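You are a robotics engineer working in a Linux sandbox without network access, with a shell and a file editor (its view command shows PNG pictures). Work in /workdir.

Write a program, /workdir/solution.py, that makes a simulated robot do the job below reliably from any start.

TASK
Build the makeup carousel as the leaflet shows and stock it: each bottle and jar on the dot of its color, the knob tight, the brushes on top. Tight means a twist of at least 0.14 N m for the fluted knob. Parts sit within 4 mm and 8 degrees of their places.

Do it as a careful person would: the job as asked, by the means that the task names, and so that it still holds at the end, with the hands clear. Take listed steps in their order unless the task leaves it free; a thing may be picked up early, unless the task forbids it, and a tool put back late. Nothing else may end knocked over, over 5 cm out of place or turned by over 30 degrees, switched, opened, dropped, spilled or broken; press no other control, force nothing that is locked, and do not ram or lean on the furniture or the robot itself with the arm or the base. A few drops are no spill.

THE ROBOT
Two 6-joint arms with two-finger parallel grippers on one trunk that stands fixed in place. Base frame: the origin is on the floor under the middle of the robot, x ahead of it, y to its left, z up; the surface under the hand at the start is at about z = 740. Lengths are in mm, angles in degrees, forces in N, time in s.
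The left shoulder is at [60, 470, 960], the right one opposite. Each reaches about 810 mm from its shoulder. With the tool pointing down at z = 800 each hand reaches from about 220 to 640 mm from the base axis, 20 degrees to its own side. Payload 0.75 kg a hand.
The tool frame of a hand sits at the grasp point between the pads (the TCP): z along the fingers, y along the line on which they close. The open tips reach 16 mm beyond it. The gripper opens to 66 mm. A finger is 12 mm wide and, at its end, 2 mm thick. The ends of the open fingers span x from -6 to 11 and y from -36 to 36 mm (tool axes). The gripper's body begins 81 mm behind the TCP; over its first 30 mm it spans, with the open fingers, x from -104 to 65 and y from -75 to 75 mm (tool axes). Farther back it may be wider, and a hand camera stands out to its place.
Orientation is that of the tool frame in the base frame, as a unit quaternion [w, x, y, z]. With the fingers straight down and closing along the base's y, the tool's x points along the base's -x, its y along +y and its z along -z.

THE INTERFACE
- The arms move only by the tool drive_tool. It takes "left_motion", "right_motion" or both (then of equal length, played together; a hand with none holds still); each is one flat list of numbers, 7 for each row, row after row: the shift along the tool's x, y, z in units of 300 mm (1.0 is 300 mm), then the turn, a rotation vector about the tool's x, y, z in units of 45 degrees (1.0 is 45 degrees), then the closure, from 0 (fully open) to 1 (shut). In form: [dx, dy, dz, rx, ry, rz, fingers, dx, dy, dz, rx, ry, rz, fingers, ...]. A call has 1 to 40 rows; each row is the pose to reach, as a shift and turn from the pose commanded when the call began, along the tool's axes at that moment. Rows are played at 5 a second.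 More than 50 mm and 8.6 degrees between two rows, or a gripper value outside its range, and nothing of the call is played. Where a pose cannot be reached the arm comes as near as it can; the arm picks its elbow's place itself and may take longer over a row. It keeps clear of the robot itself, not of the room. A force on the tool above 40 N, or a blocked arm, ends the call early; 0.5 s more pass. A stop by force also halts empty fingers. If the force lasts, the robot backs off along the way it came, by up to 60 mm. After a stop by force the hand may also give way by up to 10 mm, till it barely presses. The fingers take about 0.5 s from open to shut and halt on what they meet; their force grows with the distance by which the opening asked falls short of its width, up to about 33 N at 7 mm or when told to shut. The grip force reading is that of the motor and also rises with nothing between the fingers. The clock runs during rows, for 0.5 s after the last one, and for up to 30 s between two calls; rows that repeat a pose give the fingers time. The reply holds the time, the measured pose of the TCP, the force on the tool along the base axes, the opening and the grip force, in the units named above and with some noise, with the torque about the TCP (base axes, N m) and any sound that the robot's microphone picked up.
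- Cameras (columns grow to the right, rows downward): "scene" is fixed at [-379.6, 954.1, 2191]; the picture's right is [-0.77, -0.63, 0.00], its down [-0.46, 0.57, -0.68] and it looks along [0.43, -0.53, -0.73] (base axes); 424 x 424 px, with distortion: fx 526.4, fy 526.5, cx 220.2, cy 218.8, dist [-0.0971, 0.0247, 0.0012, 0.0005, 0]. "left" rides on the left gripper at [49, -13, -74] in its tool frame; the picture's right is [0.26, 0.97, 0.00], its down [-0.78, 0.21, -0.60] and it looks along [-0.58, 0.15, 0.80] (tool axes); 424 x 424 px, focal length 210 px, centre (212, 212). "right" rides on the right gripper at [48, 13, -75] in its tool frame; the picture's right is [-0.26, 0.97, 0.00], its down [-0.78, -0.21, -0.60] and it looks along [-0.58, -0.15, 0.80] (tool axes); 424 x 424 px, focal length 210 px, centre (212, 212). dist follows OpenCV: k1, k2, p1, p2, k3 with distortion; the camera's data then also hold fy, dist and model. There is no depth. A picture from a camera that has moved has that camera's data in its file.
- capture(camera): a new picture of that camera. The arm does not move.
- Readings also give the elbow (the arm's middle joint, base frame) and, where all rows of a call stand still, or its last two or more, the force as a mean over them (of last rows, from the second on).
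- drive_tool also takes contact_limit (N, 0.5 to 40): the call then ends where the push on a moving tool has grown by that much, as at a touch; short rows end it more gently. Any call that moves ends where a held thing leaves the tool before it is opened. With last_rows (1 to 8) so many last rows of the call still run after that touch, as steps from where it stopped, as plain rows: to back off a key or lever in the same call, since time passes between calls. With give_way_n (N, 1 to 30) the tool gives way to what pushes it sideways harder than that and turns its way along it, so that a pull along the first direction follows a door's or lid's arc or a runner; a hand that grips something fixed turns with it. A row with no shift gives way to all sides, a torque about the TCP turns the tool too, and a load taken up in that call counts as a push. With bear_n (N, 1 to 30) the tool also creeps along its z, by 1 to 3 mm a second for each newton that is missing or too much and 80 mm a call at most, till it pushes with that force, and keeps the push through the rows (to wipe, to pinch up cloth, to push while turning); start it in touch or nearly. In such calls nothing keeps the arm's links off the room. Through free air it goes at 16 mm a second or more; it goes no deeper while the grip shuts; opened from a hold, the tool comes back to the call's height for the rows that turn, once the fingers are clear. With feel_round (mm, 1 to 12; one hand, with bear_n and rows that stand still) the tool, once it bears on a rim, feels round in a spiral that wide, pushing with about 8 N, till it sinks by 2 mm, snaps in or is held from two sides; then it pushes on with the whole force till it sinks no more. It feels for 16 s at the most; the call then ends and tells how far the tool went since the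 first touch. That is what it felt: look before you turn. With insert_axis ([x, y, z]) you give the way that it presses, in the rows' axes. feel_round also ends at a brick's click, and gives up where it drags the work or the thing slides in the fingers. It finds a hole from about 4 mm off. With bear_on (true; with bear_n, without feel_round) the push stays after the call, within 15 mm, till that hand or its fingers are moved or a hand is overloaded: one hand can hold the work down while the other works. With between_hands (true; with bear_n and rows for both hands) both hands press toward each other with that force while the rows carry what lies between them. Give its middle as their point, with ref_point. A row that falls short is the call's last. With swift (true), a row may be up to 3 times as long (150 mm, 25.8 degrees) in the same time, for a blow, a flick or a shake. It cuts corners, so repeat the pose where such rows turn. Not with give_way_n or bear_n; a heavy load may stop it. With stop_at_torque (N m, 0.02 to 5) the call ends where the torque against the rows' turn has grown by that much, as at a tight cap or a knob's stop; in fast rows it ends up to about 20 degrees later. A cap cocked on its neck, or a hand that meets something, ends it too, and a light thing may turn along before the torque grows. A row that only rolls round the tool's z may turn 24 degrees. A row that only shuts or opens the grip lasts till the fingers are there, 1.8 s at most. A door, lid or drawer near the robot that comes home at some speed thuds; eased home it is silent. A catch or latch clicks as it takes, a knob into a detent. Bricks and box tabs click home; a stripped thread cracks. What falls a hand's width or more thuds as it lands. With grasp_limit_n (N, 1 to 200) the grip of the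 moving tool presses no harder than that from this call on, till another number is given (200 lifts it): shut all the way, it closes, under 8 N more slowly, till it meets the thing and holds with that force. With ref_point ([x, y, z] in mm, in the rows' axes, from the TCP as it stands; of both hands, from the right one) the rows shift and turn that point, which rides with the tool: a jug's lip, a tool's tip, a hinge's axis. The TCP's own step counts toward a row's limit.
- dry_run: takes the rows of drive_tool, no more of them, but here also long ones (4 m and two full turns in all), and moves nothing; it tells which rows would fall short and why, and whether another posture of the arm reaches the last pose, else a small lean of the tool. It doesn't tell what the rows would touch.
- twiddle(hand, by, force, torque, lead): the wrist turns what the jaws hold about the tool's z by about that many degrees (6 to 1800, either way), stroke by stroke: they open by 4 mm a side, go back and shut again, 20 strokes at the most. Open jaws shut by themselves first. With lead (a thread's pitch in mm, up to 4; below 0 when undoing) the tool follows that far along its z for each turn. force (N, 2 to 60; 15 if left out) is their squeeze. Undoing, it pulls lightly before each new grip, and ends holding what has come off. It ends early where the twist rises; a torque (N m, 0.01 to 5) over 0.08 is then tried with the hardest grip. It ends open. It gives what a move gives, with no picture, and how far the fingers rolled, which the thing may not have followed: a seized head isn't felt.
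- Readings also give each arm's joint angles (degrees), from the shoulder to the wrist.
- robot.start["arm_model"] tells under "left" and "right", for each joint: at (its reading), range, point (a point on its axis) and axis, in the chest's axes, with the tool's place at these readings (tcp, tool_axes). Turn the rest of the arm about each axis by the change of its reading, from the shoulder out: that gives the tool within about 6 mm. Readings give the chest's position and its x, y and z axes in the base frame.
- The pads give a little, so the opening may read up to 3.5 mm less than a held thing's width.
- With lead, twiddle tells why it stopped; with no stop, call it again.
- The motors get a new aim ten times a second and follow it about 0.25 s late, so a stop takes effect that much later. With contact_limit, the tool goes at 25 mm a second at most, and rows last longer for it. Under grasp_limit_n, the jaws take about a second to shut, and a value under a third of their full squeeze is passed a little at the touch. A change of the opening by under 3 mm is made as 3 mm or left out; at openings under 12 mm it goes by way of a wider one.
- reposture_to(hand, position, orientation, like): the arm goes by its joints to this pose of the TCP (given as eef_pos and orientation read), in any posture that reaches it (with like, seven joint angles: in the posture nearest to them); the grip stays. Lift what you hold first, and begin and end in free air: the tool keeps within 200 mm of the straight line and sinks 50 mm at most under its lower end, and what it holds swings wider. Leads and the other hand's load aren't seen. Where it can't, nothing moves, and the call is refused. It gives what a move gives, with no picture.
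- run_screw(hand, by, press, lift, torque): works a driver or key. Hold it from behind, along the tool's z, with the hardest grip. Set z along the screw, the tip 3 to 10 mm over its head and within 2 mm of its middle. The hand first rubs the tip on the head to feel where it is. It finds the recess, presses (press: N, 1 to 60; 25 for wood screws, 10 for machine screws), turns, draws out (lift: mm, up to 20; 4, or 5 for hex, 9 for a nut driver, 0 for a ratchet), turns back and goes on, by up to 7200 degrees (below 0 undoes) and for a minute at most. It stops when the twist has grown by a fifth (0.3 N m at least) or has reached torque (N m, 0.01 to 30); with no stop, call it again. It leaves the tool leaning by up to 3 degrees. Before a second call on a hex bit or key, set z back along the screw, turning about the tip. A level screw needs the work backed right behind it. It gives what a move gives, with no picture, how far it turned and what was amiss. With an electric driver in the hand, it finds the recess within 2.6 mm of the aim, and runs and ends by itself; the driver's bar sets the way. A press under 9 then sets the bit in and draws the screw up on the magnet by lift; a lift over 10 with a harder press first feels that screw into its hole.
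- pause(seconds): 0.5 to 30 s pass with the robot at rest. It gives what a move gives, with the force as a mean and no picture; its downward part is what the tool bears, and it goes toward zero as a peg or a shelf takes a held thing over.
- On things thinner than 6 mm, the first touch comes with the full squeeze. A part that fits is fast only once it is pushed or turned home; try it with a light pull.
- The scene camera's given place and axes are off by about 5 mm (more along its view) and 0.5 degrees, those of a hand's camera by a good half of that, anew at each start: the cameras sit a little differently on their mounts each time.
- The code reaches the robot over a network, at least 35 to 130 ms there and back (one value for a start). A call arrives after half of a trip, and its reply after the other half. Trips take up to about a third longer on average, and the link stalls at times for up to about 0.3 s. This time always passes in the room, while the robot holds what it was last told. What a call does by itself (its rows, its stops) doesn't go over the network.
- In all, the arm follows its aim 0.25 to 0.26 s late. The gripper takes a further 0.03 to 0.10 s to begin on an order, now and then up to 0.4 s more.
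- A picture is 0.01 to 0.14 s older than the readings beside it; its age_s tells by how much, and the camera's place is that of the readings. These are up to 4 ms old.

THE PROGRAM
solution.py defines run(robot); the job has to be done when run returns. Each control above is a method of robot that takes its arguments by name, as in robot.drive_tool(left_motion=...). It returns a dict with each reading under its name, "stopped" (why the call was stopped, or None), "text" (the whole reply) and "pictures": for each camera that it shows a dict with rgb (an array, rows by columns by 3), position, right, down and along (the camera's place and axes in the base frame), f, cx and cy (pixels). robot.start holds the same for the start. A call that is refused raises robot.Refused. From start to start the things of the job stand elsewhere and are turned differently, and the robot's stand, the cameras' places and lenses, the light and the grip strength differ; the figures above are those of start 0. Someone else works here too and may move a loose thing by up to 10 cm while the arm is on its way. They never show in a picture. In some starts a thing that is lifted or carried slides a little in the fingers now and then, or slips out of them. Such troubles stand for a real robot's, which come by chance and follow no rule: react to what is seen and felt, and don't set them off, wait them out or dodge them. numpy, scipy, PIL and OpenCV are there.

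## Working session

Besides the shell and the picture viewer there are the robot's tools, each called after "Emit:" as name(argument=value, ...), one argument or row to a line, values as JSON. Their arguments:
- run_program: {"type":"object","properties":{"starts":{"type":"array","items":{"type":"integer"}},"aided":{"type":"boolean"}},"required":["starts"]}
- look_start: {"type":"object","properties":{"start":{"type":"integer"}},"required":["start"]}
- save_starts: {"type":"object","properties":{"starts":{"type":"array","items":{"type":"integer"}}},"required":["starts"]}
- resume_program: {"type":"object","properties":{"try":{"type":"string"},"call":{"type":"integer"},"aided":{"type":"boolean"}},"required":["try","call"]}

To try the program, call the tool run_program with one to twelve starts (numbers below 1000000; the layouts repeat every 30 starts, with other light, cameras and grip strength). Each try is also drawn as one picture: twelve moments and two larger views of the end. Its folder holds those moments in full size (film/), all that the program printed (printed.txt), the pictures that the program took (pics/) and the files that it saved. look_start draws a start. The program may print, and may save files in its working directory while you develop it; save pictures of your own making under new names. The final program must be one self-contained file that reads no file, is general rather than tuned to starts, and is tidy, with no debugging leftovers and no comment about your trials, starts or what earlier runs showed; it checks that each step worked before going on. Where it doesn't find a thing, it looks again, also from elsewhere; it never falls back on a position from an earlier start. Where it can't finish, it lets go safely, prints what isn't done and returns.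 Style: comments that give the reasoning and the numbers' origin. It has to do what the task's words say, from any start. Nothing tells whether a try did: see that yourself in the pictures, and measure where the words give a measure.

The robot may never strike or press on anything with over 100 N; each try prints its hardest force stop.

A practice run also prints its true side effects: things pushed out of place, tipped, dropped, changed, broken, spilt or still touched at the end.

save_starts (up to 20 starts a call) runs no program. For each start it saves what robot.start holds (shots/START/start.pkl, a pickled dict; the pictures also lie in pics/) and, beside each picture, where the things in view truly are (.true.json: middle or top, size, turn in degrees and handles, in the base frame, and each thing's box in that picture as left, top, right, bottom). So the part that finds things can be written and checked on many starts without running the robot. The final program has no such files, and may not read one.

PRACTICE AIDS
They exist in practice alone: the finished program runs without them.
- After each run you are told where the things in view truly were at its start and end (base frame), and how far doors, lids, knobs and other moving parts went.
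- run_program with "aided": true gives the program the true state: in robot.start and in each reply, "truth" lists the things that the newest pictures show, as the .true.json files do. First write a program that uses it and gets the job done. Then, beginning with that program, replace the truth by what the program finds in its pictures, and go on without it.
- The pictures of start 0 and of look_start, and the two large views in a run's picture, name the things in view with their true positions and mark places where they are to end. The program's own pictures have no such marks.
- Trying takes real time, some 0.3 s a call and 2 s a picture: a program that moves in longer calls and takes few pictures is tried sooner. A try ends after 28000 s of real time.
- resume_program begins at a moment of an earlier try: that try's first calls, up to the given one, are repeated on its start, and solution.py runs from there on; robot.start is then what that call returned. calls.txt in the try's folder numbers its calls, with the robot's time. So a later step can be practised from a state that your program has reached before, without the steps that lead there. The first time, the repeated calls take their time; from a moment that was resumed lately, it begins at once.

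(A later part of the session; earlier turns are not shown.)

```bash
cd /workdir; wc src/*.py; cat src/a_head.py src/b_shape.py
```

```text
   99   349  2491 src/a_head.py
  116   717  5083 src/b_shape.py
  134   899  7108 src/d_view.py
   78   534  3620 src/e_kin.py
   84   514  3926 src/f_cal.py
  511  3013 22228 total
"""Builds and stocks the makeup carousel.

Units are mm, degrees and N. Poses are 4x4 matrices in the base frame unless a name says
otherwise; a part's own frame has its origin in the middle of its underside, z up.
"""
import collections
import functools
import itertools

import cv2
import numpy as np
from scipy.spatial.transform import Rotation

TABLE_Z = 740.0
UP = np.array([0.0, 0.0, 1.0])


# ------------------------------------------------------------------------------ geometry

def turn(axis, degrees):
    """Rotation matrix about axis 0, 1 or 2."""
    c, s = np.cos(np.radians(degrees)), np.sin(np.radians(degrees))
    i, j = (axis + 1) % 3, (axis + 2) % 3
    R = np.eye(3)
    R[i, i], R[i, j], R[j, i], R[j, j] = c, -s, s, c
    return R


def pose(position=(0, 0, 0), R=None):
    T = np.eye(4)
    T[:3, 3] = position
    if R is not None:
        T[:3, :3] = R
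    return T


def upright(x, y, z, yaw=0.0):
    return pose((x, y, z), turn(2, yaw))


def inverse(T):
    return pose(-T[:3, :3].T @ T[:3, 3], T[:3, :3].T)


def carry(T, points):
    return np.asarray(points, float) @ T[:3, :3].T + T[:3, 3]


def nudge(d):
    """The pose for a shift d[:3] and a rotation vector d[3:] in degrees."""
    return pose(d[:3], cv2.Rodrigues(np.radians(np.asarray(d[3:], float)))[0])


def offset(A, B):
    """The d for which A @ nudge(d) is B."""
    D = inverse(A) @ B
    return np.r_[D[:3, 3], Rotation.from_matrix(D[:3, :3]).as_rotvec(degrees=True)]


def transfer(T):
    """The matrix that turns a nudge of the frame T into the same nudge of the frame T is given in."""
    R, (x, y, z) = T[:3, :3], np.radians(T[:3, 3])
    return np.block([[R, np.array([[0, -z, y], [z, 0, -x], [-y, x, 0]]) @ R], [np.zeros((3, 3)), R]])


def firmness(spreads, about=np.eye(4)):
    """Inverse covariance of a part's pose, from six spreads that hold in the frame `about` of it."""
    A = transfer(inverse(about)) / np.array(spreads, float)[:, None]
    return A.T @ A


def shifted(T, by):
    return pose(by) @ T


def yaw_of(T):
    return np.degrees(np.arctan2(T[1, 0], T[0, 0]))


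def lean_of(T):
    return np.degrees(np.arccos(np.clip(T[2, 2], -1, 1)))


def wrap(angle, period=360.0):
    return (angle + period / 2) % period - period / 2


def heading(v):
    return np.degrees(np.arctan2(v[1], v[0]))


def norm(v):
    return float(np.linalg.norm(v))


def unit(v):
    v = np.asarray(v, float)
    return v / np.maximum(np.linalg.norm(v, axis=-1, keepdims=True), 1e-9)


# -------------------------------------------------------------------------------- shapes

# What is known of the colour on the inner side of an edge, as a direction in RGB.
ANY, BRIGHT, DARK = (0, 0, 0), (1, 1, 1), (-1, -1, -1)
WARM, REDDER, BLUER = (1, 0, -1), (1, -1, 0), (-1, 0, 1)


class Shape:
    """A part as the camera sees it: points on its edges, and solids that can hide them."""

    def __init__(self, spacing=2.93):
        self.spacing = spacing
        self.marks = np.zeros((0, 9))   # point, tangent (the inner side on its left), cue
        self.flanks = []
        self.solids = []

    def _mark(self, points, tangents, cue):
        columns = np.broadcast_arrays(points, tangents, np.asarray(cue, float))
        self.marks = np.vstack([self.marks, np.hstack(columns)])

    def line(self, a, b, cue=ANY):
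        a, b = np.array(a, float), np.array(b, float)
        n = max(1, round(norm(b - a) / self.spacing))
        self._mark(a + np.outer((np.arange(n) + 0.5) / n, b - a), unit(b - a), cue)

    def loop(self, corners, z, cue=ANY, hole=False):
        corners = list(corners[::-1] if hole else corners)
        for a, b in zip(corners, corners[1:] + corners[:1]):
            self.line((*a, z), (*b, z), cue)

    def circle(self, r, z, cue=ANY, at=(0, 0), hole=False):
        n = max(10, round(2 * np.pi * r / self.spacing))
        a = np.arange(n) * 2 * np.pi / n
        ring = np.c_[np.cos(a), np.sin(a), 0 * a]
        self._mark(ring * r + (*at, z), np.cross(UP, ring) * (-1 if hole else 1), cue)

    def flank(self, r0, z0, r1, z1, cue=ANY, at=(0, 0)):
        """The outline of a cone's or cylinder's side, which moves with the viewpoint."""
        self.flanks.append((r0, z0, r1, z1, cue, np.array([*at, 0.0])))

    def solid(self, outer, bore=None):
        self.solids.append((outer, bore))

    def barrel(self, r, z0, z1, cue=ANY, at=(0, 0), bore=None):
        self.circle(r, z1, cue, at)
        self.flank(r, z0, r, z1, cue, at)
        inside = bore and prism(polygon(bore * 1.01, at), z0 - 1, z1 + 1)
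        self.solid(prism(polygon(r, at), z0, z1), inside)

    def block(self, corners, z0, z1, cue=ANY):
        self.loop(corners, z1, cue)
        for c in corners:
            self.line((*c, z0), (*c, z1))
        self.solid(prism(corners, z0, z1))

    def edges(self, eye):
        """All edge points for a viewpoint in the part's frame, hidden ones included."""
        marks = [self.marks]
        for r0, z0, r1, z1, cue, at in self.flanks:
            e = eye - at
            slope = (r1 - r0) / (z1 - z0)
            spread = np.arccos(np.clip((r0 + slope * (e[2] - z0)) / max(norm(e[:2]), 1e-6), -1, 1))
            n = max(1, round((z1 - z0) / self.spacing))
            t = (np.arange(n)[:, None] + 0.5) / n
            for way in (1, -1):
                angle = np.arctan2(e[1], e[0]) + way * spread
                out = np.array([np.cos(angle), np.sin(angle), 0])
                a, b = at + out * r0 + UP * z0, at + out * r1 + UP * z1
                # Seen from inside the cone's shadow, the side has no outline.
                tangent = unit(b - a) * way * (0.15 < spread < np.pi - 0.15)
                marks.append(np.hstack(np.broadcast_arrays(a + t * (b - a), tangent, np.array(cue, float))))
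        return np.vstack(marks)

    def hides(self, points, eye):
        """Which points (in the part's frame) have one of its solids between them and the eye."""
        hidden = np.zeros(len(points), bool)
        for outer, bore in self.solids:
            near, far = crossing(outer, points, eye, -0.2)
            hit = far > near
            if bore is not None and hit.any():
                i = np.flatnonzero(hit)
                enter, leave = crossing(bore, points[i], eye, 0.2)
                hit[i] = (enter > near[i]) | (leave < far[i])
            hidden |= hit
        return hidden


def polygon(r, at=(0, 0)):
    n = 24 if r < 40 else 48
    a = np.arange(n) * 2 * np.pi / n
    return np.c_[np.cos(a), np.sin(a)] * r + at


def rectangle(length, width, at=(0, 0), yaw=0):
    corners = np.array([(-1, -1), (1, -1), (1, 1), (-1, 1)]) * (length / 2, width / 2) + at
    return corners @ turn(2, yaw)[:2, :2].T


def prism(corners, z0, z1, R=np.eye(3)):
    """A convex prism as rows (normal, distance) of its faces; corners run anticlockwise."""
    corners = np.asarray(corners, float)
    sides = unit(np.roll(corners, -1, 0) - corners)
    normals = np.c_[sides[:, 1], -sides[:, 0], 0 * sides[:, 0]]
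    distances = np.r_[(normals[:, :2] * corners).sum(1), z1, -z0]
    return np.c_[np.vstack([normals, UP, -UP]) @ R.T, distances]


def crossing(faces, points, eye, margin):
    """From where to where (0 to 1) the way from each point to the eye is inside a convex solid."""
    start = points @ faces[:, :3].T - faces[:, 3] - margin
    fall = start - (faces[:, :3] @ eye - faces[:, 3] - margin)
    t = start / np.where(np.abs(fall) < 1e-9, 1e-9, fall)
    entering = fall > -1e-9
    return np.where(entering, t, 0).max(1).clip(0), np.where(entering, 1, t).min(1).clip(None, 1)
```

```bash
cd /workdir; cat src/d_view.py src/e_kin.py src/f_cal.py
```

```text
# -------------------------------------------------------------------------- edge fitting

FAINTEST_EDGE = 4.0   # grey levels a pixel: about twice what the grain makes
EDGE_NOISE = 0.8      # px; neighbouring points err together, so more than one point's scatter

# A fitted pose, its inverse covariance, the share of the visible outline that lies on edges,
# and the share of the outline that is visible.
Fit = collections.namedtuple("Fit", "T info match visible")


class Picture:
    """One picture of a hand camera."""

    def __init__(self, data):
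        self.rgb = np.asarray(data["rgb"], np.float32)
        self.focal = data["f"]
        # The given centre counts from the picture's corner, arrays from the first pixel's middle.
        self.centre = np.array([data["cx"], data["cy"]]) - 0.5
        axes = np.stack([data["right"], data["down"], data["along"]], 1)
        self.read_pose = pose(data["position"], Rotation.from_matrix(axes).as_matrix())
        self.smooth = cv2.GaussianBlur(self.rgb, (0, 0), 0.6)
        soft = cv2.GaussianBlur(self.rgb, (0, 0), 1.0)
        self.slopes = np.stack([cv2.Sobel(soft, -1, 1, 0), cv2.Sobel(soft, -1, 0, 1)], -1) / 8
        self.open = np.ones(self.rgb.shape[:2], bool)   # False where the fingers are

    def project(self, points):
        return points[..., :2] / np.maximum(points[..., 2:], 1.0) * self.focal + self.centre

    def rays(self, pixels):
        flat = (np.asarray(pixels, float) - self.centre) / self.focal
        return np.concatenate([flat, np.ones_like(flat[..., :1])], -1)

    def shows(self, pixels):
        i = np.rint(pixels).astype(int)
        size = np.array(self.open.shape[::-1])
        inside = ((i >= 3) & (i < size - 3)).all(-1)
        i = np.clip(i, 0, size - 1)
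        return inside & self.open[i[..., 1], i[..., 0]]

    def sample(self, pixels, layer=None):
        pixels = pixels.astype(np.float32)
        return cv2.remap(self.smooth if layer is None else layer, pixels[..., 0], pixels[..., 1],
                         cv2.INTER_CUBIC, borderMode=cv2.BORDER_REPLICATE)

    def outline(self, marks, T):
        """Pixels and inward normals of edge points of a part at T (in the camera's frame)."""
        points = carry(T, marks[:, :3])
        pixels = self.project(points)
        run = self.project(points + marks[:, 3:6] @ T[:3, :3].T) - pixels
        return pixels, unit(run)[:, ::-1] * (1, -1), np.linalg.norm(run, axis=1) * points[:, 2] / self.focal

    def visible(self, shape, T, others=()):
        """Which of a shape's edge points this picture shows; others are (shape, pose) in the way."""
        eye = inverse(T)[:3, 3]
        marks = shape.edges(eye)
        pixels, _, length = self.outline(marks, T)
        seen = self.shows(pixels) & (length > 0.12) & (carry(T, marks[:, :3])[:, 2] > 15)
        for other, where in [(shape, T), *others]:
            i = np.flatnonzero(seen)
            back = inverse(where)
            seen[i] = ~other.hides(carry(back @ T, marks[i, :3]), back[:3, 3])
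        return marks, seen

    def edge_strength(self, pixels, normals, cues, steps):
        """Colour slope across each edge at the given steps along its normal."""
        along = normals[:, ::-1] * (1, -1)
        grid = pixels[:, None] + np.r_[steps[0] - 0.5, steps, steps[-1] + 0.5][:, None] * normals[:, None]
        colour = sum(self.sample(grid + k * along[:, None]) for k in (-1, 0, 1)) / 3
        slope = colour[:, 2:] - colour[:, :-2]
        agrees = (slope * cues[:, None]).sum(-1) >= 0
        return np.linalg.norm(slope, axis=-1) * agrees

    def nearest_edges(self, pixels, normals, cues, reach):
        """How far along each normal the likeliest edge lies, and its strength (0 for none)."""
        steps = np.arange(-np.ceil(reach) - 0.5, np.ceil(reach) + 0.6, 0.5)
        s = self.edge_strength(pixels, normals, cues, steps)
        before, here, after = s[:, :-2], s[:, 1:-1], s[:, 2:]
        peak = (here >= before) & (here > after) & (here > FAINTEST_EDGE)
        merit = peak * np.sqrt(here) * np.exp(-0.5 * (steps[1:-1] / (0.6 * reach)) ** 2)
        row, k = np.arange(len(s)), merit.argmax(1)
        a, b, c = before[row, k], here[row, k], after[row, k]
        fine = np.clip(0.25 * (a - c) / np.minimum(a - 2 * b + c, -1e-6), -0.25, 0.25)
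        return steps[1:-1][k] + fine, b * peak[row, k]

    def fit(self, shape, T, prior, others=(), reaches=(4, 3, 2.5, 2, 1.5, 1.5), start=None):
        """Slides a shape onto the picture's edges; prior is the firmness of the expected pose T."""
        expected, T = T, T if start is None else start
        for reach in reaches:
            marks, seen = self.visible(shape, T, others)
            marks = marks[seen]
            if len(marks) < 12:
                return Fit(T, np.zeros((6, 6)), 0.0, 0.0)
            pixels, normals, _ = self.outline(marks, T)
            gaps, strength = self.nearest_edges(pixels, normals, marks[:, 6:], reach)
            points = carry(T, marks[:, :3])
            pull = np.c_[normals, -(normals * points[:, :2]).sum(1) / points[:, 2]] * self.focal / points[:, 2:]
            pull = pull @ T[:3, :3]
            J = np.c_[pull, np.radians(np.cross(marks[:, :3], pull))]
            step, back = np.zeros(6), offset(T, expected)
            for _ in range(3):
                miss = gaps - J @ step
                weight = np.minimum(strength / 15, 1) / (1 + (miss * 4 / reach) ** 2) / EDGE_NOISE ** 2
                info = J.T @ (J * weight[:, None])
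                step = np.linalg.solve(info + prior, J.T @ (weight * gaps) + prior @ back)
            T = T @ nudge(step)
        return Fit(T, info, float(np.mean((strength > 0) & (np.abs(miss) < 0.9))), len(marks) / len(seen))

    def search(self, shape, guesses, span, others=()):
        """The guess, slid by up to span pixels, whose outline lies on the most edges."""
        best = (-1.0, guesses[0])
        size = 2 * span + 1
        for T in guesses:
            marks, seen = self.visible(shape, T, others)
            marks = marks[seen][::max(1, seen.sum() // 120)]
            if len(marks) < 12:
                continue
            pixels, normals, _ = self.outline(marks, T)
            grid = np.rint(pixels).astype(int)[:, :, None] + np.arange(-span, span + 1)
            grid = np.clip(grid, 0, len(self.rgb) - 1)
            slope = np.einsum("nvuck,nk->nvuc", self.slopes[grid[:, 1, :, None], grid[:, 0, None, :]], normals)
            agrees = np.einsum("nvuc,nc->nvu", slope, marks[:, 6:]) >= 0
            score = (np.minimum(np.linalg.norm(slope, axis=-1), 12) * agrees).mean(0)
            if score.max() > best[0]:
                v, u = np.unravel_index(score.argmax(), (size, size))
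                best = (score.max(), self.slid(T, pixels.mean(0), (u - span, v - span)))
        return best[1]

    def slid(self, T, pixel, by):
        """The pose T, swung about the camera so that its picture moves by so many pixels."""
        swing = np.cross(unit(self.rays(pixel)), unit(self.rays(np.add(pixel, by))))
        return nudge(np.r_[0, 0, 0, np.degrees(swing)]) @ T



# ---------------------------------------------------------------------------- kinematics

# Link sizes as robot.start["arm_model"] gives them. Joints are counted as on the right arm;
# the left one's waist and rolls run the other way.
SHOULDER = {"left": np.array([60.0, 470.0, 960.0]), "right": np.array([60.0, -470.0, 960.0])}
MIRROR = {"left": -1, "right": 1}
UPPER_ARM, FOREARM, HAND = np.array([59.55, 0.0, 300.0]), 300.0, 199.8
CRANK = np.degrees(np.arctan2(UPPER_ARM[0], UPPER_ARM[2]))
POINTING_DOWN = np.diag([-1.0, 1.0, -1.0])


def chain(side, q):
    """The tool's pose for six joint angles, and a point and the axis of each joint."""
    waist = turn(2, q[0])
    upper = waist @ turn(1, q[1])
    fore = upper @ turn(1, q[2])
    rolled = fore @ turn(2, q[3])
    R = rolled @ turn(1, q[4]) @ turn(2, q[5])
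    shoulder = SHOULDER[side]
    elbow = shoulder + upper @ UPPER_ARM
    wrist = elbow + fore[:, 2] * FOREARM
    return (pose(wrist + R[:, 2] * HAND, R), np.array([shoulder, shoulder, elbow, wrist, wrist, wrist]),
            np.array([UP, waist[:, 1], waist[:, 1], fore[:, 2], rolled[:, 1], R[:, 2]]))


def jacobian(side, q):
    """Shift and turn of the tool, in its own axes, for a degree of each joint."""
    T, points, axes = chain(side, q)
    R = T[:3, :3]
    return np.hstack([np.radians(np.cross(axes, T[:3, 3] - points)) @ R, axes @ R]).T


def solve_joints(side, T):
    """Joint angles (elbow up, wrist bent forward) for a tool pose, or None beyond the reach."""
    wrist = T[:3, 3] - T[:3, 2] * HAND - SHOULDER[side]
    upper = norm(UPPER_ARM)
    cosine = (wrist @ wrist - upper ** 2 - FOREARM ** 2) / (2 * upper * FOREARM)
    if abs(cosine) > 1:
        return None
    bend = np.arccos(cosine)
    rise = np.arctan2(norm(wrist[:2]), wrist[2]) - np.arctan2(FOREARM * np.sin(bend), upper + FOREARM * cosine)
    q = [heading(wrist), np.degrees(rise) - CRANK, np.degrees(bend) + CRANK]
    M = (turn(2, q[0]) @ turn(1, q[1] + q[2])).T @ T[:3, :3]
    return np.array(q + [heading(M[:2, 2]), lean_of(M), heading((-M[2, 0], M[2, 1]))])


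def read_joints(side, reply):
    """Joint angles from a reply: those given to 0.1 degrees, sharpened by the tool's pose."""
    s = MIRROR[side]
    q = np.array(reply[side + "_joint angles"])[[0, 1, 3, 4, 5, 6]] * (s, 1, 1, s, 1, s)
    w, x, y, z = reply[side + "_orientation"]
    T = pose(reply[side + "_eef_pos"], Rotation.from_quat([x, y, z, w]).as_matrix())
    weight = 1 / np.array([0.1, 0.1, 0.1, 0.06, 0.06, 0.06])
    A = np.vstack([jacobian(side, q) * weight[:, None], np.eye(6) / 0.04])
    b = np.r_[offset(chain(side, q)[0], T) * weight, np.zeros(6)]
    return q + np.linalg.lstsq(A, b, rcond=None)[0]


def gravity_load(side, q, mass=0.0):
    """Rough torque (N m) of the links' weight, and of a held mass (kg), on each joint."""
    T, points, axes = chain(side, q)
    weights = [(1, 0.8, 0.35 * points[1] + 0.65 * points[2]), (2, 0.75, (points[2] + points[3]) / 2),
               (5, 0.8, carry(T, (-10, 0, -110))), (5, mass, T[:3, 3])]
    torque = np.zeros(6)
    for last, kilos, centre in weights:
        arm = centre - points[:last + 1]
        torque[:last + 1] += kilos * 9.81e-3 * (arm[:, 0] * axes[:last + 1, 1] - arm[:, 1] * axes[:last + 1, 0])
    return torque


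def camera_mount(side):
    """A hand camera's nominal pose in the tool's frame."""
    s = MIRROR[side]
    along, right = unit((-0.5765, -0.1526 * s, 0.8027)), unit((-0.2555 * s, 0.9668, 0))
    right = unit(right - along * (right @ along))
    return pose((48.22, 12.78 * s, -74.5), np.stack([right, np.cross(along, right), along], 1))


# --------------------------------------------------------------------------- calibration

class Calibration:
    """How an arm truly lies, given its readings.

    The values are six joint offsets, six flex rates (degrees per N m of weight) and the camera's
    displacement on its mount. Their spreads follow from the stated errors: some degrees at the
    fingertips, and a good half of 5 mm and 0.5 degrees for the mount.
    """
    SPREAD = np.array([1.5, 0.7, 1.0, 3.0, 1.5, 1.5, 1e-3, 0.04, 0.2, 0.3, 0.3, 1e-3, 4, 4, 4, 0.3, 0.3, 0.3])

    def __init__(self, side):
        self.side = side
        self.values = np.zeros(18)

    def true_joints(self, q, mass=0.0):
        return q + self.values[:6] + self.values[6:12] * gravity_load(self.side, q, mass)

    def tool(self, q, mass=0.0):
        return chain(self.side, self.true_joints(q, mass))[0]

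    def mount(self):
        return nudge(self.values[12:]) @ camera_mount(self.side)

    def reading_for(self, T, mass=0.0):
        """The joint readings at which the tool truly lies at T, or None."""
        q = solve_joints(self.side, T)
        if q is None:
            return None
        rough = q - self.values[:6]
        return rough - self.values[6:12] * gravity_load(self.side, rough, mass)

    def sensitivity(self, q):
        """The camera's nudge, in the tool's frame, for a unit of each value."""
        J = jacobian(self.side, self.true_joints(q))
        return np.hstack([J, J * gravity_load(self.side, q), np.eye(6)])


# What a camera saw: the arm's calibration and joint readings, a key for the part (None for the
# arm's own fingers), and the part's fit in the camera's frame.
Sighting = collections.namedtuple("Sighting", "calibration q key fit")
ON_TABLE = (300, 300, 0.4, 0.2, 0.2, 60)   # spreads of a part that stands on the table


def adjust(sightings, places):
    """Solves for the arms' calibrations and the places of the parts (a dict of poses) together."""
    owners = list(dict.fromkeys(s.calibration for s in sightings))
    column = {c: 18 * i for i, c in enumerate(owners)}
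    column.update({key: 18 * len(owners) + 6 * i for i, key in enumerate(places)})
    size = 18 * len(owners) + 6 * len(places)
    level = {key: upright(*T[:2, 3], T[2, 3], yaw_of(T)) for key, T in places.items()}
    for tolerance in (1e3, 100, 30, 10, 10):
        H, g, misses = np.zeros((size, size)), np.zeros(size), []
        for c in owners:
            i = slice(column[c], column[c] + 18)
            H[i, i], g[i] = np.diag(c.SPREAD ** -2.0), -c.values / c.SPREAD ** 2
        for key, T in places.items():
            i = slice(column[key], column[key] + 6)
            H[i, i] = firmness(ON_TABLE)
            g[i] = H[i, i] @ offset(T, level[key])
        for c, q, key, fit in sightings:
            J = np.zeros((6, size))
            in_tool = np.eye(4) if key is None else inverse(c.tool(q)) @ places[key]
            if key is None:
                J[:, column[c] + 12:column[c] + 18] = -np.eye(6)
            else:
                J[:, column[c]:column[c] + 18] = -transfer(inverse(in_tool)) @ c.sensitivity(q)
                J[:, column[key]:column[key] + 6] = np.eye(6)
            # Even a perfect fit leaves the readings' noise: about 0.3 mm and 0.08 degrees.
            noise = np.linalg.inv(firmness((0.3, 0.3, 0.3, 0.08, 0.08, 0.08), inverse(fit.T)))
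            info = np.linalg.solve(np.eye(6) + fit.info @ noise, fit.info)
            miss = offset(inverse(c.mount()) @ in_tool, fit.T)
            misses.append(miss @ info @ miss)
            info = info / (1 + misses[-1] / tolerance)
            H += J.T @ info @ J
            g += J.T @ info @ miss
        step = np.linalg.solve(H, g)
        for c in owners:
            c.values += step[column[c]:column[c] + 18]
        for key in places:
            places[key] = places[key] @ nudge(step[column[key]:column[key] + 6])
    return np.array(misses)
```

```bash
cd /workdir; cat tools/base0.py tools/ba.py tools/m_tt.py tools/m_parts.py tools/m_parts2.py tools/m_err2.py tools/m_cal.py tools/mont.py
```

```text
import numpy as np, cv2, pickle, json, time
from scipy.spatial.transform import Rotation as Rot
def q2R(q): return Rot.from_quat([q[1],q[2],q[3],q[0]]).as_matrix()
def Rz(a): return Rot.from_euler('z',a,degrees=True).as_matrix()
def Ry(a): return Rot.from_euler('y',a,degrees=True).as_matrix()
def Rx(a): return Rot.from_euler('x',a,degrees=True).as_matrix()
DOWN=np.diag([-1.,1,-1])
LOG=[]
class Arm:
    def __init__(s,robot,side):
        s.r=robot;s.side=side;s.last=robot.start
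        s.p=np.array(s.last[side+'_eef_pos'],float);s.R=q2R(s.last[side+'_orientation']);s.g=0.
    def meas(s): return np.array(s.last[s.side+'_eef_pos'],float),q2R(s.last[s.side+'_orientation'])
    def rows(s,p,R,g,step=40,hold=0):
        d=s.R.T@(np.array(p,float)-s.p);w=Rot.from_matrix(s.R.T@R).as_rotvec(degrees=True)
        n=max(1,int(np.ceil(max(np.linalg.norm(d)/step,np.linalg.norm(w)/8))))
        out=[]
        for i in list(range(1,n+1))+[n]*hold: out+=list(d*i/n/300)+list(w*i/n/45)+[g]
        return [float(x) for x in out]
    def go(s,p,R=None,g=None,step=40,hold=0,**kw):
        R=s.R if R is None else R; g=s.g if g is None else g
        r=s.r.drive_tool(**{s.side+'_motion':s.rows(p,R,g,step,hold)},**kw)
        s.p=np.array(p,float);s.R=R;s.g=g;s.last=r
        mp,mR=s.meas()
        if 0: print(s.side,'t',r['time'],'cmd',s.p.round(1),'err',(mp-s.p).round(1),Rot.from_matrix(mR@R.T).as_rotvec(degrees=True).round(1),'F',r[s.side+'_force'],'gap',r[s.side+'_finger_gap'],'stop',r['stopped'],list(r.get('pictures',{})))
        return r
    def cap(s,cam=None,tag=''):
        r=s.r.capture(camera=cam or s.side)
        LOG.append((tag,cam or s.side,r))
        return r['pictures'][cam or s.side]
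def dump():
    pickle.dump(LOG,open('log.pkl','wb'))
CAMP={'left':np.array([48.3,-12.9,-74.]),'right':np.array([48.3,12.9,-74.])}
def camR(side):
    s=1 if side=='left' else -1
    a=np.array([-.576,.153*s,.803]);r=np.array([.257*s,.966,0]);a/=np.linalg.norm(a);r-=a*(r@a);r/=np.linalg.norm(r)
    return np.stack([r,np.cross(a,r),a],1)
def lookpose(side,t,dist,R,px=(212,115)):
    d=camR(side)@np.array([(px[0]-212)/210.2,(px[1]-212)/210.2,1]);d/=np.linalg.norm(d)
    return np.array(t,float)-R@(d*dist+CAMP[side])
def look(A,t,dist,yaw=0,pitch=0,px=(212,115),tag=''):
    R=Rz(yaw)@Ry(-pitch)@DOWN
    A.go(lookpose(A.side,t,dist,R,px),R,hold=1);return A.cap(tag=tag)
SH={'left':np.array([60.,470,960]),'right':np.array([60.,-470,960])}
SG={'left':-1,'right':1}
def fk(side,t):
    R1=Rz(t[0]);R2=R1@Ry(t[1]);R3=R2@Ry(t[2]);R=R3@Rz(t[3])@Ry(t[4])@Rz(t[5])
    return SH[side]+R2@np.array([60.,0,300])+R3[:,2]*300+R[:,2]*199.8,R
def ik(side,p,R):
    w=np.array(p,float)-R[:,2]*199.8-SH[side];d=np.linalg.norm(w);L1=np.hypot(60,300);L2=300
    c=(d*d-L1*L1-L2*L2)/(2*L1*L2)
    if c>np.cos(np.radians(12)): return None
    b=np.arccos(c);a=np.arctan2(np.hypot(w[0],w[1]),w[2])-np.arctan2(L2*np.sin(b),L1+L2*np.cos(b))
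    off=np.degrees(np.arctan2(60,300))
    t=[np.degrees(np.arctan2(w[1],w[0])),np.degrees(a)-off,np.degrees(b)+off]
    M=(Rz(t[0])@Ry(t[1]+t[2])).T@R
    e=Rot.from_matrix(M).as_euler('ZYZ',degrees=True)
    return np.array(t+list(e))
def joints(r,side):
    q=r[side+'_joint angles'];s=SG[side]
    return np.array([s*q[0],q[1],q[3],s*q[4],q[5],s*q[6]])
def radial(side,t): return np.degrees(np.arctan2(t[1]-SH[side][1],t[0]-SH[side][0]))
MOV=[]
def go(A,p,R,**kw):
    t=ik(A.side,p,R)
    if t is None or t[4]>122: print('skip',np.round(p));return False
    r=A.go(p,R,**kw)
    MOV.append((A.side,A.p.copy(),A.R.copy(),{k:v for k,v in r.items() if k not in('pictures','truth')}))
    if r['stopped'] or 'out of reach' in r['text']: print(r['text']);dump();raise SystemExit
    return True
def look(A,t,dist,yaw=0,pitch=0,px=(212,115),tag='',**kw):
    R=Rz(yaw+radial(A.side,t))@Ry(-pitch)@DOWN
    if go(A,lookpose(A.side,t,dist,R,px),R,hold=1,**kw): 
        pic=A.cap(tag=tag);LOG[-1][2]['read']=MOV[-1][3];return pic
def dump():
    pickle.dump(LOG,open('log.pkl','wb'));pickle.dump(MOV,open('mov.pkl','wb'))
# multi-view bundle adjust of shape parameters (dev only)
import sys,pickle,glob
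sys.path.insert(0,'/workdir/tools')
from mont import mont
for f in ('a_head','b_shape','d_view','e_kin','f_cal'): exec(open(f'/workdir/src/{f}.py').read())
def dark_mask(p):
    g=cv2.GaussianBlur(p.rgb,(0,0),1);m=(g.max(2)<62)&(g.max(2)-g.min(2)<9)
    m[:135]=False
    n,l=cv2.connectedComponents(m.astype('u1'));keep=set(l[-1])|set(l[:,0])|set(l[:,-1]);keep.discard(0)
    m=np.isin(l,list(keep));p.open=~(cv2.dilate(m.astype('u1'),np.ones((7,7)))>0)
def load(run,idx=None):
    L=pickle.load(open(f'/workdir/runs/{run}/log.pkl','rb'));out=[]
    for i in (idx if idx is not None else range(len(L))):
        t,c,r=L[i];p=Picture(r['pictures'][c]);p.side=c;p.tag=t;p.r=r;dark_mask(p);out.append(p)
    return out
def coarse(p,shape,T,w=24,yaws=(0,),scales=(0,)):
    best=None
    for y in yaws:
      for sc in scales:
        T1=T@upright(0,0,0,y);T1[:3,3]*=1+sc
        m,s=p.visible(shape,T1);m=m[s][::max(1,s.sum()//200)]
        px,n,_=p.outline(m,T1)
        sm=cv2.GaussianBlur(p.rgb,(0,0),1.);gx=cv2.Sobel(sm,-1,1,0)/8;gy=cv2.Sobel(sm,-1,0,1)/8
        gx,gy=[np.pad(g,((w,w),(w,w),(0,0))) for g in (gx,gy)]
        acc=0
        for (u,v),nn,c in zip(np.rint(px).astype(int),n,m[:,6:]):
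            g=gx[v:v+2*w+1,u:u+2*w+1]*nn[0]+gy[v:v+2*w+1,u:u+2*w+1]*nn[1]
            acc=acc+np.minimum(np.linalg.norm(g,axis=-1),12)*((g@c)>=0)
        acc/=len(px);k=np.unravel_index(acc.argmax(),acc.shape)
        if best is None or acc.max()>best[0]:
            c=px.mean(0);a,b=unit(p.rays(c)),unit(p.rays(c+(k[1]-w,k[0]-w)))
            best=(acc.max(),nudge(np.r_[0,0,0,np.degrees(np.cross(a,b))])@T1)
    return best[1]
def draw(p,shape,T,z=4,box=None,size=620):
    m,s=p.visible(shape,T);px,n,_=p.outline(m[s],T)
    c=(px.min(0)+px.max(0))/2;r=(px.max(0)-px.min(0)).max()/2+8;z=size/2/r
    M=np.array([[z,0,size/2-z*c[0]],[0,z,size/2-z*c[1]]])
    im=cv2.warpAffine((255*(p.rgb[...,::-1]/255)**.8).astype('u1'),M,(size,size),flags=cv2.INTER_CUBIC)
    for q in px: cv2.circle(im,tuple(np.rint((q*z+M[:,2])*16).astype(int)),20,(0,0,255),-1,cv2.LINE_AA,4)
    return im
def ba(make,par,free,pics,Ts,reaches=(5,4,3,3,2,2,2,1.5,1.5),psig=3,prior=(30,30,30,8,8,8),first=2):
    par=dict(par);par0=dict(par);T0=[t.copy() for t in Ts];Ts=[t.copy() for t in Ts];nf=len(free)
    for it,reach in enumerate(reaches):
        sh=make(par);shs=[make({**par,k:par[k]+1e-3}) for k in free]
        N=nf+6*len(pics);H=np.zeros((N,N));g=np.zeros(N);st=[]
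        H[:nf,:nf]+=np.eye(nf)/psig**2*(1e6 if it<first else 1);g[:nf]+=np.array([par0[k]-par[k] for k in free])/psig**2
        for i,(p,T) in enumerate(zip(pics,Ts)):
            m,s=p.visible(sh,T);eye=inverse(T)[:3,3];px,n,_=p.outline(m[s],T)
            d,w=p.nearest_edges(px,n,m[s,6:],reach)
            J=np.zeros((len(px),N))
            for j,q in enumerate(shs):
                e=q.edges(eye)
                if len(e)==len(m): J[:,j]=((p.project(carry(T,e[s,:3]))-px)*n).sum(1)/1e-3
            for j in range(6): J[:,nf+6*i+j]=((p.project(carry(T@nudge(np.eye(6)[j]*1e-3),m[s,:3]))-px)*n).sum(1)/1e-3
            W=np.minimum(w/15,1)/(1+(d/(reach/4))**2)/.5**2
            H+=J.T@(J*W[:,None]);g+=J.T@(W*d)
            k=slice(nf+6*i,nf+6*i+6);P=np.diag(1/np.array(prior,float)**2);H[k,k]+=P;g[k]+=P@offset(T,T0[i])
            st.append(((w>0)&(abs(d)<.7)).mean())
        x=np.linalg.solve(H,g)
        for j,k in enumerate(free): par[k]+=x[j]
        Ts=[T@nudge(x[nf+6*i:nf+6*i+6]) for i,T in enumerate(Ts)]
    sd=np.sqrt(np.diag(np.linalg.inv(H)))
    print('inl',np.round(st,2));print(', '.join(f'{k}={par[k]:.2f}({sd[j]:.2f})' for j,k in enumerate(free)))
    return par,Ts
from ba import *
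def make(p):
    s=Shape();F=p['floor']
    s.circle(113,p['rimh'],BRIGHT);s.circle(p['rimi'],p['rimh'],BRIGHT,hole=True);s.solid(prism(polygon(113),0,p['rimh']),prism(polygon(p['rimi']*1.003),F,99))
    for k in('y','t','p','r'):
        at=(p[k+'x'],p[k+'y']);j='j' if k in 'yt' else 'l'
        s.circle(p[j+'o'],p[j+'h'],BRIGHT,at);s.circle(p[j+'i'],p[j+'h'],BRIGHT,at,True);s.solid(prism(polygon(p[j+'o'],at),F,p[j+'h']),prism(polygon(p[j+'i']*1.01,at),0,99))
    for k in('a','b','f'):
        at=(p[k+'x'],p[k+'y']);o,i,h=((p['so'],)*2,(p['si'],)*2,p['sh']) if k!='f' else ((p['fol'],p['fow']),(p['fil'],p['fiw']),p['fh'])
        s.loop(rectangle(*o,at),h,BRIGHT);s.loop(rectangle(*i,at),h,BRIGHT,True);s.solid(prism(rectangle(*o,at),F,h),prism(rectangle(*i,at),0,99))
    for k in 'ytprabf': s.circle(p['dot'],p['doth'],DARK,(p[k+'x'],p[k+'y']))
    for a in range(0,360,90):
        for sg in(1,-1):
            c=rectangle(p['rimi']-p['g0'],p['go']-p['gi'],((p['rimi']+p['g0'])/2,sg*(p['go']+p['gi'])/2),a)
            s.line((*c[0],p['gh']),(*c[1],p['gh']),BRIGHT);s.line((*c[2],p['gh']),(*c[3],p['gh']),BRIGHT);s.line((*c[3],p['gh']),(*c[0],p['gh']),BRIGHT)
            s.solid(prism(c,F,p['gh']))
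    s.loop(rectangle(p['peg'],p['peg']),p['pegh']);s.solid(prism(rectangle(p['peg'],p['peg']),F,p['pegh']))
    return s
par=dict(floor=6,rimh=20,rimi=110,yx=37,yy=70,tx=71,ty=36,px=71,py=-36,rx=37,ry=-70,ax=-33,ay=70,bx=-69,by=35,fx=-55,fy=-54,jo=23,ji=20.5,jh=18,lo=18.5,li=16,lh=18,so=36,si=31,sh=20,fol=54,fow=32,fil=49,fiw=27,fh=20,dot=10,doth=6.3,g0=86,gi=3,go=5,gh=20,peg=24,pegh=38)
pics=load('005_start16',range(11))
W=upright(450,412,740,-163)
Ts=[coarse(p,make(par),inverse(p.read_pose)@W,24,(-4,-2,0,2,4),(-.03,0,.03)) for p in pics]
free=[k for k in par if k not in('floor','pegh')]
par,Ts=ba(make,par,free,pics,Ts,(5,4,4,4,3,3,3,2,2,2,2,1.5,1.5,1.5))
for p,T in zip(pics,Ts):
    C=W@inverse(T);print((C[:3,3]-p.read_pose[:3,3]).round(1),Rotation.from_matrix(C[:3,:3]@p.read_pose[:3,:3].T).as_rotvec(degrees=True).round(2))
mont([draw(pics[i],make(par),Ts[i],size=900) for i in (4,9)],'/workdir/v/a.png',2)
pickle.dump(par,open('/workdir/tools/tt.pkl','wb'))
from ba import *
np.set_printoptions(linewidth=200,suppress=True)
x=pickle.load(open('cal16left.pkl','rb'))
def camL(p):
    T=p.read_pose@inverse(camera_mount('left'));T[:3,3]-=(.33,.63,-.48);q=solve_joints('left',T)
    return chain('left',q+x[:6]+x[6:12]*gravity_load('left',q))[0]@nudge(x[24:30])@camera_mount('left')
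P5=load('005_start16');P7=load('007_start16');out=[]
def job(make,par,fixed,pics,W,show,left=True,yaws=(0,),**kw):
    if left: Ts=[coarse(p,make(par),inverse(camL(p))@W,3,yaws) for p in pics];kw['prior']=(.6,.6,.3,.1,.1,1)
    else: Ts=[coarse(p,make(par),inverse(camR(p))@W,4,yaws) for p in pics];kw['prior']=(1.5,1.5,.5,.2,.2,2)
    par,Ts=ba(make,par,[k for k in par if k not in fixed],pics,Ts,(5,4,4,4,3,3,3,2,2,2,2,1.5,1.5,1.5),**kw)
    for i in show: out.append(draw(pics[i],make(par),Ts[i],size=470))
    return par,Ts
def foot(p):
    s=Shape();s.circle(p['r1'],p['h']);s.circle(75,p['h0']);s.solid(prism(polygon(p['r1']),0,p['h']));s.flank(p['rs'],p['h'],p['rs'],49);s.circle(p['rt'],52);s.solid(prism(polygon(p['rs']),0,49));return s
def col(p):
    s=Shape(spacing=1.93);s.block(rectangle(p['w'],p['w']),0,p['h']);s.block(rectangle(p['b'],p['b']),p['h'],p['bh']);s.barrel(p['rs'],p['bh'],122)
    for a in range(0,360,90):
        for sg in(1,-1):
            s.block(rectangle(23-p['w']/2,p['go']-p['gi'],((23+p['w']/2)/2,sg*(p['go']+p['gi'])/2),a),0,p['gh'])
    return s
def brush(p):
    s=Shape(spacing=1.93);s.circle(p['r0'],0);s.flank(p['r0'],0,p['r0'],p['h0']);s.circle(p['r1'],p['h0']);s.flank(p['r1'],p['h0'],p['r1'],p['h1']);s.circle(p['r1'],p['h1']);s.solid(prism(polygon(p['r0']),0,p['h1']))
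    s.flank(p['r1'],p['h1'],p['r2'],p['h2']);s.circle(p['r2'],p['h2']);s.solid(prism(polygon(p['r2']),p['h2']-1,p['h2']+1));s.solid(prism(polygon(14),p['h1']+10,68));return s
if __name__=='__main__':
    job(foot,dict(r1=73,h=12,h0=9,rs=7,rt=5),(),[P5[i] for i in(2,12,15,16)]+[P7[4]],upright(495,176,740),(2,3))
    job(col,dict(w=30,h=100,b=16,bh=106,rs=4,gi=2.8,go=4.8,gh=96),(),P5[11:15]+P7[3:5],upright(353,202,740,179),(0,2,3,5))
    job(brush,dict(r0=11,h0=28,r1=11.5,h1=38,r2=17.5,h2=62),(),P7[0:3],upright(268,302,740),(1,2))
    mont(out,'/workdir/v/b.png',4)
from m_parts import *
import m_parts
def ring(p):
    s=Shape(1.93);s.barrel(p['r'],0,12,bore=p['b']);s.circle(p['b'],12,hole=True);s.circle(28,0);return s
def jar(p):
    s=Shape(1.93);s.barrel(p['r'],p['z0'],p['h']);s.circle(p['r'],p['z0']);s.barrel(p['rl'],p['h'],p['top']);return s
def nail(p):
    s=Shape(1.93);s.barrel(p['r'],p['z0'],p['h']);s.circle(p['r'],p['z0']);s.barrel(p['rc'],p['hc'],74);s.circle(p['rc'],p['hc']);s.solid(prism(polygon(11),0,p['h']+3));return s
def boxb(p):
    s=Shape(1.93);s.block(rectangle(p['l'],p['w']),p['z0'],p['h']);s.loop(rectangle(p['l'],p['w']),p['z0']);s.barrel(p['rc'],p['h'],p['top']);return s
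def deck(p):
    s=Shape();s.barrel(70,0,p['h']);s.circle(70,0);s.loop(rectangle(p['q'],p['q']),p['h'],hole=True)
    for a in range(0,360,90):
        at=(turn(2,a+p['a'])@[p['d'],0,0])[:2];s.barrel(p['ro'],p['h'],20,at=at,bore=p['ri']);s.circle(p['ri'],20,at=at,hole=True)
    return s
def rack(p):
    s=Shape();s.block(rectangle(p['L'],p['W']),0,p['H']);s.loop(rectangle(p['L'],p['W']),0)
    for i in range(4):
        w=(1,-1)[i%2];y=42-28*i;c=np.array([(-44,4),(44,4),(44,4+p['ho']),(-44+p['lt'],104),(-44,104)])
        c[:,0]*=w*p['way']
        for dy in(-2,2):
            for a,b in zip(c[1:],np.roll(c,-1,0)[1:]): s.line((a[0],y+dy,a[1]),(b[0],y+dy,b[1]))
        if w*p['way']<0:c=c[::-1]
        s.solid(prism(c,-y-2,-y+2,turn(0,90)))
    return s
D=dict(ring=(ring,dict(r=28,b=8.8),upright(385,-61,740),()),jar=(jar,dict(r=20,z0=1,h=29,rl=20.5,top=39.5),upright(463,-68,740),()),
 nail=(nail,dict(r=15,z0=1,h=38,rc=8,hc=45),upright(381,-171,740),()),nail2=(nail,None,upright(386,-238,740),()),
 found=(boxb,dict(l=28,w=28,z0=1,h=61,rc=9.5,top=83),upright(446,-155,740,104),('top',)),perf=(boxb,dict(l=46,w=24,z0=1,h=56,rc=9,top=79),upright(385,-366,740,-44),('top',)),
 deck=(deck,dict(h=6,q=17,a=45,d=46,ro=15.5,ri=12.5),upright(629,-20,740,-130),()),div=(rack,dict(L=104,W=116,H=16,ho=65,lt=50,way=1),upright(511,-286.5,740,-34),('way',)))
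D['nail2']=(nail,D['nail'][1],D['nail2'][2],())
cal=Calibration('right');R=[p for p in P7 if p.side=='right' and 'read' in p.r and p.tag!='fing']
for p in R:p.q=read_joints('right',p.r['read'])
def camR(p): return cal.tool(p.q)@cal.mount()
m_parts.camR=camR
places={k:v[2] for k,v in D.items()}
for rnd in range(3):
    S=[]
    for p in R:
        for k,(mk,par,W,_) in D.items():
            if rnd==0 and k!=p.tag: continue
            T=inverse(camR(p))@places[k];sh=mk(par)
            if p.visible(sh,T)[1].mean()<.25: continue
            T0=p.search(sh,[T@upright(0,0,0,y) for y in(-4,0,4)],22 if rnd==0 else 3)
            f=p.fit(sh,T0,firmness((10,10,10,4,4,4)))
            if f.match>.6:S.append(Sighting(cal,p.q,k,f))
    m=adjust(S,places);print(len(S),np.median(m).round(1),cal.values.round(2))
    print({k:(inverse(D[k][2])@places[k])[:3,3].round(1).tolist() for k in D})
    for k,(mk,par,W,fx) in D.items():
        if k=='nail2' or rnd==0: continue
        ps=[p for p in R if p.tag==k or (k in('nail','found') and p.tag in('nail','found'))];print(k,end=' ')
        new,_=job(mk,par,fx,ps,places[k],(0,1,2)[:3 if k=='div' else 2] [k!='div':] if rnd==2 else (),left=False);par.update(new)
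mont(out,'/workdir/v/b.png',4,.9)
print({t['name']:t['size'] for p in P5+P7 for t in p.r['truth']})
from ba import *
from scipy.optimize import least_squares
np.set_printoptions(linewidth=200,suppress=True)
for run in ('008_start16',):
    D=[d for d in pickle.load(open(f'cal_{run}.pkl','rb')) if d['q']>.9];CAM=camera_mount('left')
    for d in D: d['t']=read_joints('left',d['r']);d['g']=gravity_load('left',d['t'])
    def res(x,use):
        o=[]
        for d in D:
            t=d['t']+x[:6]+x[6:12]*d['g']*use
            C=pose(x[18:21])@chain('left',t)[0]@nudge(x[24:30])@CAM
            c=np.array([450,412,740]);Ct=pose(c)@nudge(np.r_[0,0,0,x[21:24]])@pose(-c)@d['C']
            o.append(np.r_[Ct[:3,3]-C[:3,3],Rotation.from_matrix(Ct[:3,:3]@C[:3,:3].T).as_rotvec(degrees=True)*4])
        return np.r_[np.ravel(o),x[:18]/5,x[18:21]/.5,x[21:23]/.02,x[23]/.3,x[24:27]/3,x[27:30]/.3]
    for use in(0,1):
        r=least_squares(res,np.zeros(30),args=(use,),max_nfev=6);e=r.fun[:6*len(D)].reshape(-1,6)/[1,1,1,4,4,4];x=r.x
        print(use,'rms',e.std(0).round(2),'\n  off',x[:6].round(2),'grav',x[6:12].round(2),'\n  obj',x[18:24].round(2),'cam',x[24:30].round(2))
pickle.dump(x,open('cal16left.pkl','wb'))
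M=nudge(x[24:30])@CAM
# fingers
def fmake(p,g):
    s=Shape(spacing=1.47)
    for w in(1,-1):
        def pt(x,y,z): return (x,w*(g/2+y),z)
        L=38;z=p['z'];a=(p['xn'],p['yi'],z);b=(p['xf'],p['yi'],z);c=(p['xn'],p['yo'],z)
        s.line(pt(*a),pt(*b));s.line(pt(*b),pt(p['xf']-p['af']*L*1.5,p['yi']+p['ki']*L*1.5,z-L*1.5));s.line(pt(*c),pt(p['xn']+p['an']*L*.7,p['yo']+p['ko']*L*.7,z-L*.7))
    return s
ps=load('007_start16',(25,27,29))+load('005_start16',(6,7,10));gaps=[49.5,33,16.5,66,66,66]
for p in ps:p.open[:]=True
from scipy.optimize import least_squares
par=dict(z=17.7,xn=7.6,xf=-2.6,yi=1,yo=2,af=.379,ki=.111,an=.2,ko=.42)
T=inverse(M)
def tri(obs):
    A=0;b=0
    for (u,v),w,g in obs:
        r=unit(M[:3,:3]@ps[0].rays((u,v)));o=M[:3,3]*[1,w,1]-[0,g/2,0];r=r*[1,w,1];P=np.eye(3)-np.outer(r,r);A=A+P;b=b+P@o
    return np.linalg.solve(A,b).round(1)
print('near tip',tri([((136,141.5),-1,66),((275,178),1,66),((190.5,155.5),-1,16.5),((227,165.5),1,16.5)]))
print('far tip',tri([((135.5,161),-1,66),((266.5,194.5),1,66),((221.5,184),1,16.5)]))
print('far base',tri([((24,353),-1,66),((298,375),1,66),((119,366),-1,16.5),((231,376),1,16.5)]))
print('window base far',tri([((11.5,344),-1,66),((318,375),1,66),((120,355),-1,16.5),((238,368),1,16.5)]))
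print('window tip',tri([((118,172),-1,66),((282,211),1,66),((180,187),-1,16.5),((229,198),1,16.5)]))
print('near knee inner',tri([((32,175),-1,66),((362,246),1,66),((156,201),-1,16.5),((275,229),1,16.5)]))
print('near knee outer',tri([((82,176),-1,16.5),((331,233),1,16.5)]))
print('bulge outer',tri([((14,162),-1,16.5),((385,242),1,16.5)]))
print('bulge inner',tri([((140,194),-1,16.5),((300,230),1,16.5)]))
print('base inner',tri([((107,283),-1,16.5),((321,317),1,16.5)]))
keys=list(par)
for reach in(6,5,4,3,2,2,1.5):
    obs=[]
    for p,g in zip(ps,gaps):
        m=fmake(par,g).marks;px,n,_=p.outline(m,T);s=p.shows(px);d,w=p.nearest_edges(px,n,m[:,6:],reach);obs.append((px+n*d[:,None],n,np.sqrt(np.minimum(w/15,1)*s/(1+(d/reach*4)**2))))
    x0=np.array([par[k] for k in keys],float)
    def f(x):
        o=[]
        for p,g,(q,n,w) in zip(ps,gaps,obs):
            m=fmake(dict(zip(keys,x)),g).marks
            o.append(((p.project(carry(T,m[:,:3]))-q)*n).sum(1)*w if len(m)==len(q) else w*9)
        return np.r_[np.concatenate(o),(x-x0)*.5]
    r=least_squares(f,x0);par=dict(zip(keys,r.x))
print({k:round(v,3) for k,v in par.items()},r.fun.std())
mont([draw(ps[i],fmake(par,gaps[i]),T,size=800) for i in(2,3)],'/workdir/v/a.png',2)
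from ba import *
src=open('m_tt.py').read();exec(src[src.index('def make'):src.index('par=dict')])
par=pickle.load(open('tt.pkl','rb'));sh=make(par)
import base0 as B
for run,W in (('008_start16',upright(450,412,740,-163)),('008_start18',upright(475,293,740,-159))):
    pics=[p for p in load(run) if p.tag=='cal'];MOV=pickle.load(open(f'/workdir/runs/{run}/mov.pkl','rb'))
    out=[]
    for p in pics:
        T=coarse(p,sh,inverse(p.read_pose)@W,26,(-6,-3,0,3,6),(-.03,0,.03))
        import io,contextlib
        with contextlib.redirect_stdout(io.StringIO()) as f: _,(T,)=ba(make,par,[],[p],[T],(6,5,5,4,4,3,3,2,2,1.5,1.5))
        q=float(f.getvalue().split('[')[1].split(']')[0])
        k=p.r['mov'];th=[B.ik('left',MOV[j][3]['left_eef_pos'],B.q2R(MOV[j][3]['left_orientation'])) for j in (k-1,k)]
        out.append(dict(C=W@inverse(T),read=p.read_pose,q=q,th=th[1],prev=th[0],cmd=B.ik('left',MOV[k][1],MOV[k][2]),r=MOV[k][3]))
    print(np.round([o['q'] for o in out],2));pickle.dump(out,open(f'cal_{run}.pkl','wb'))
pics=[p for p in load('008_start16') if p.tag=='grip']
mont([cv2.rotate((255*(p.rgb[:260,60:364,::-1]/255)**.55).astype('u1'),cv2.ROTATE_180) for p in pics],'/workdir/v/a.png',3,2)
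import sys,cv2,numpy as np
def mont(files,out,cols=3,scale=1.0,labels=None):
    ims=[]
    for i,f in enumerate(files):
        im=cv2.imread(f) if isinstance(f,str) else f
        im=cv2.resize(im,None,fx=scale,fy=scale,interpolation=cv2.INTER_CUBIC)
        lab=labels[i] if labels else (f.split('/')[-1] if isinstance(f,str) else '')
        cv2.putText(im,str(lab),(4,14),0,0.5,(0,255,255),1)
        ims.append(im)
    h=max(i.shape[0] for i in ims);w=max(i.shape[1] for i in ims)
    rows=(len(ims)+cols-1)//cols
    M=np.zeros((rows*h,cols*w,3),np.uint8)
    for i,im in enumerate(ims): M[i//cols*h:i//cols*h+im.shape[0],i%cols*w:i%cols*w+im.shape[1]]=im
    cv2.imwrite(out,M)
if __name__=='__main__':
    mont(sys.argv[4:],sys.argv[1],int(sys.argv[2]),float(sys.argv[3]))
```

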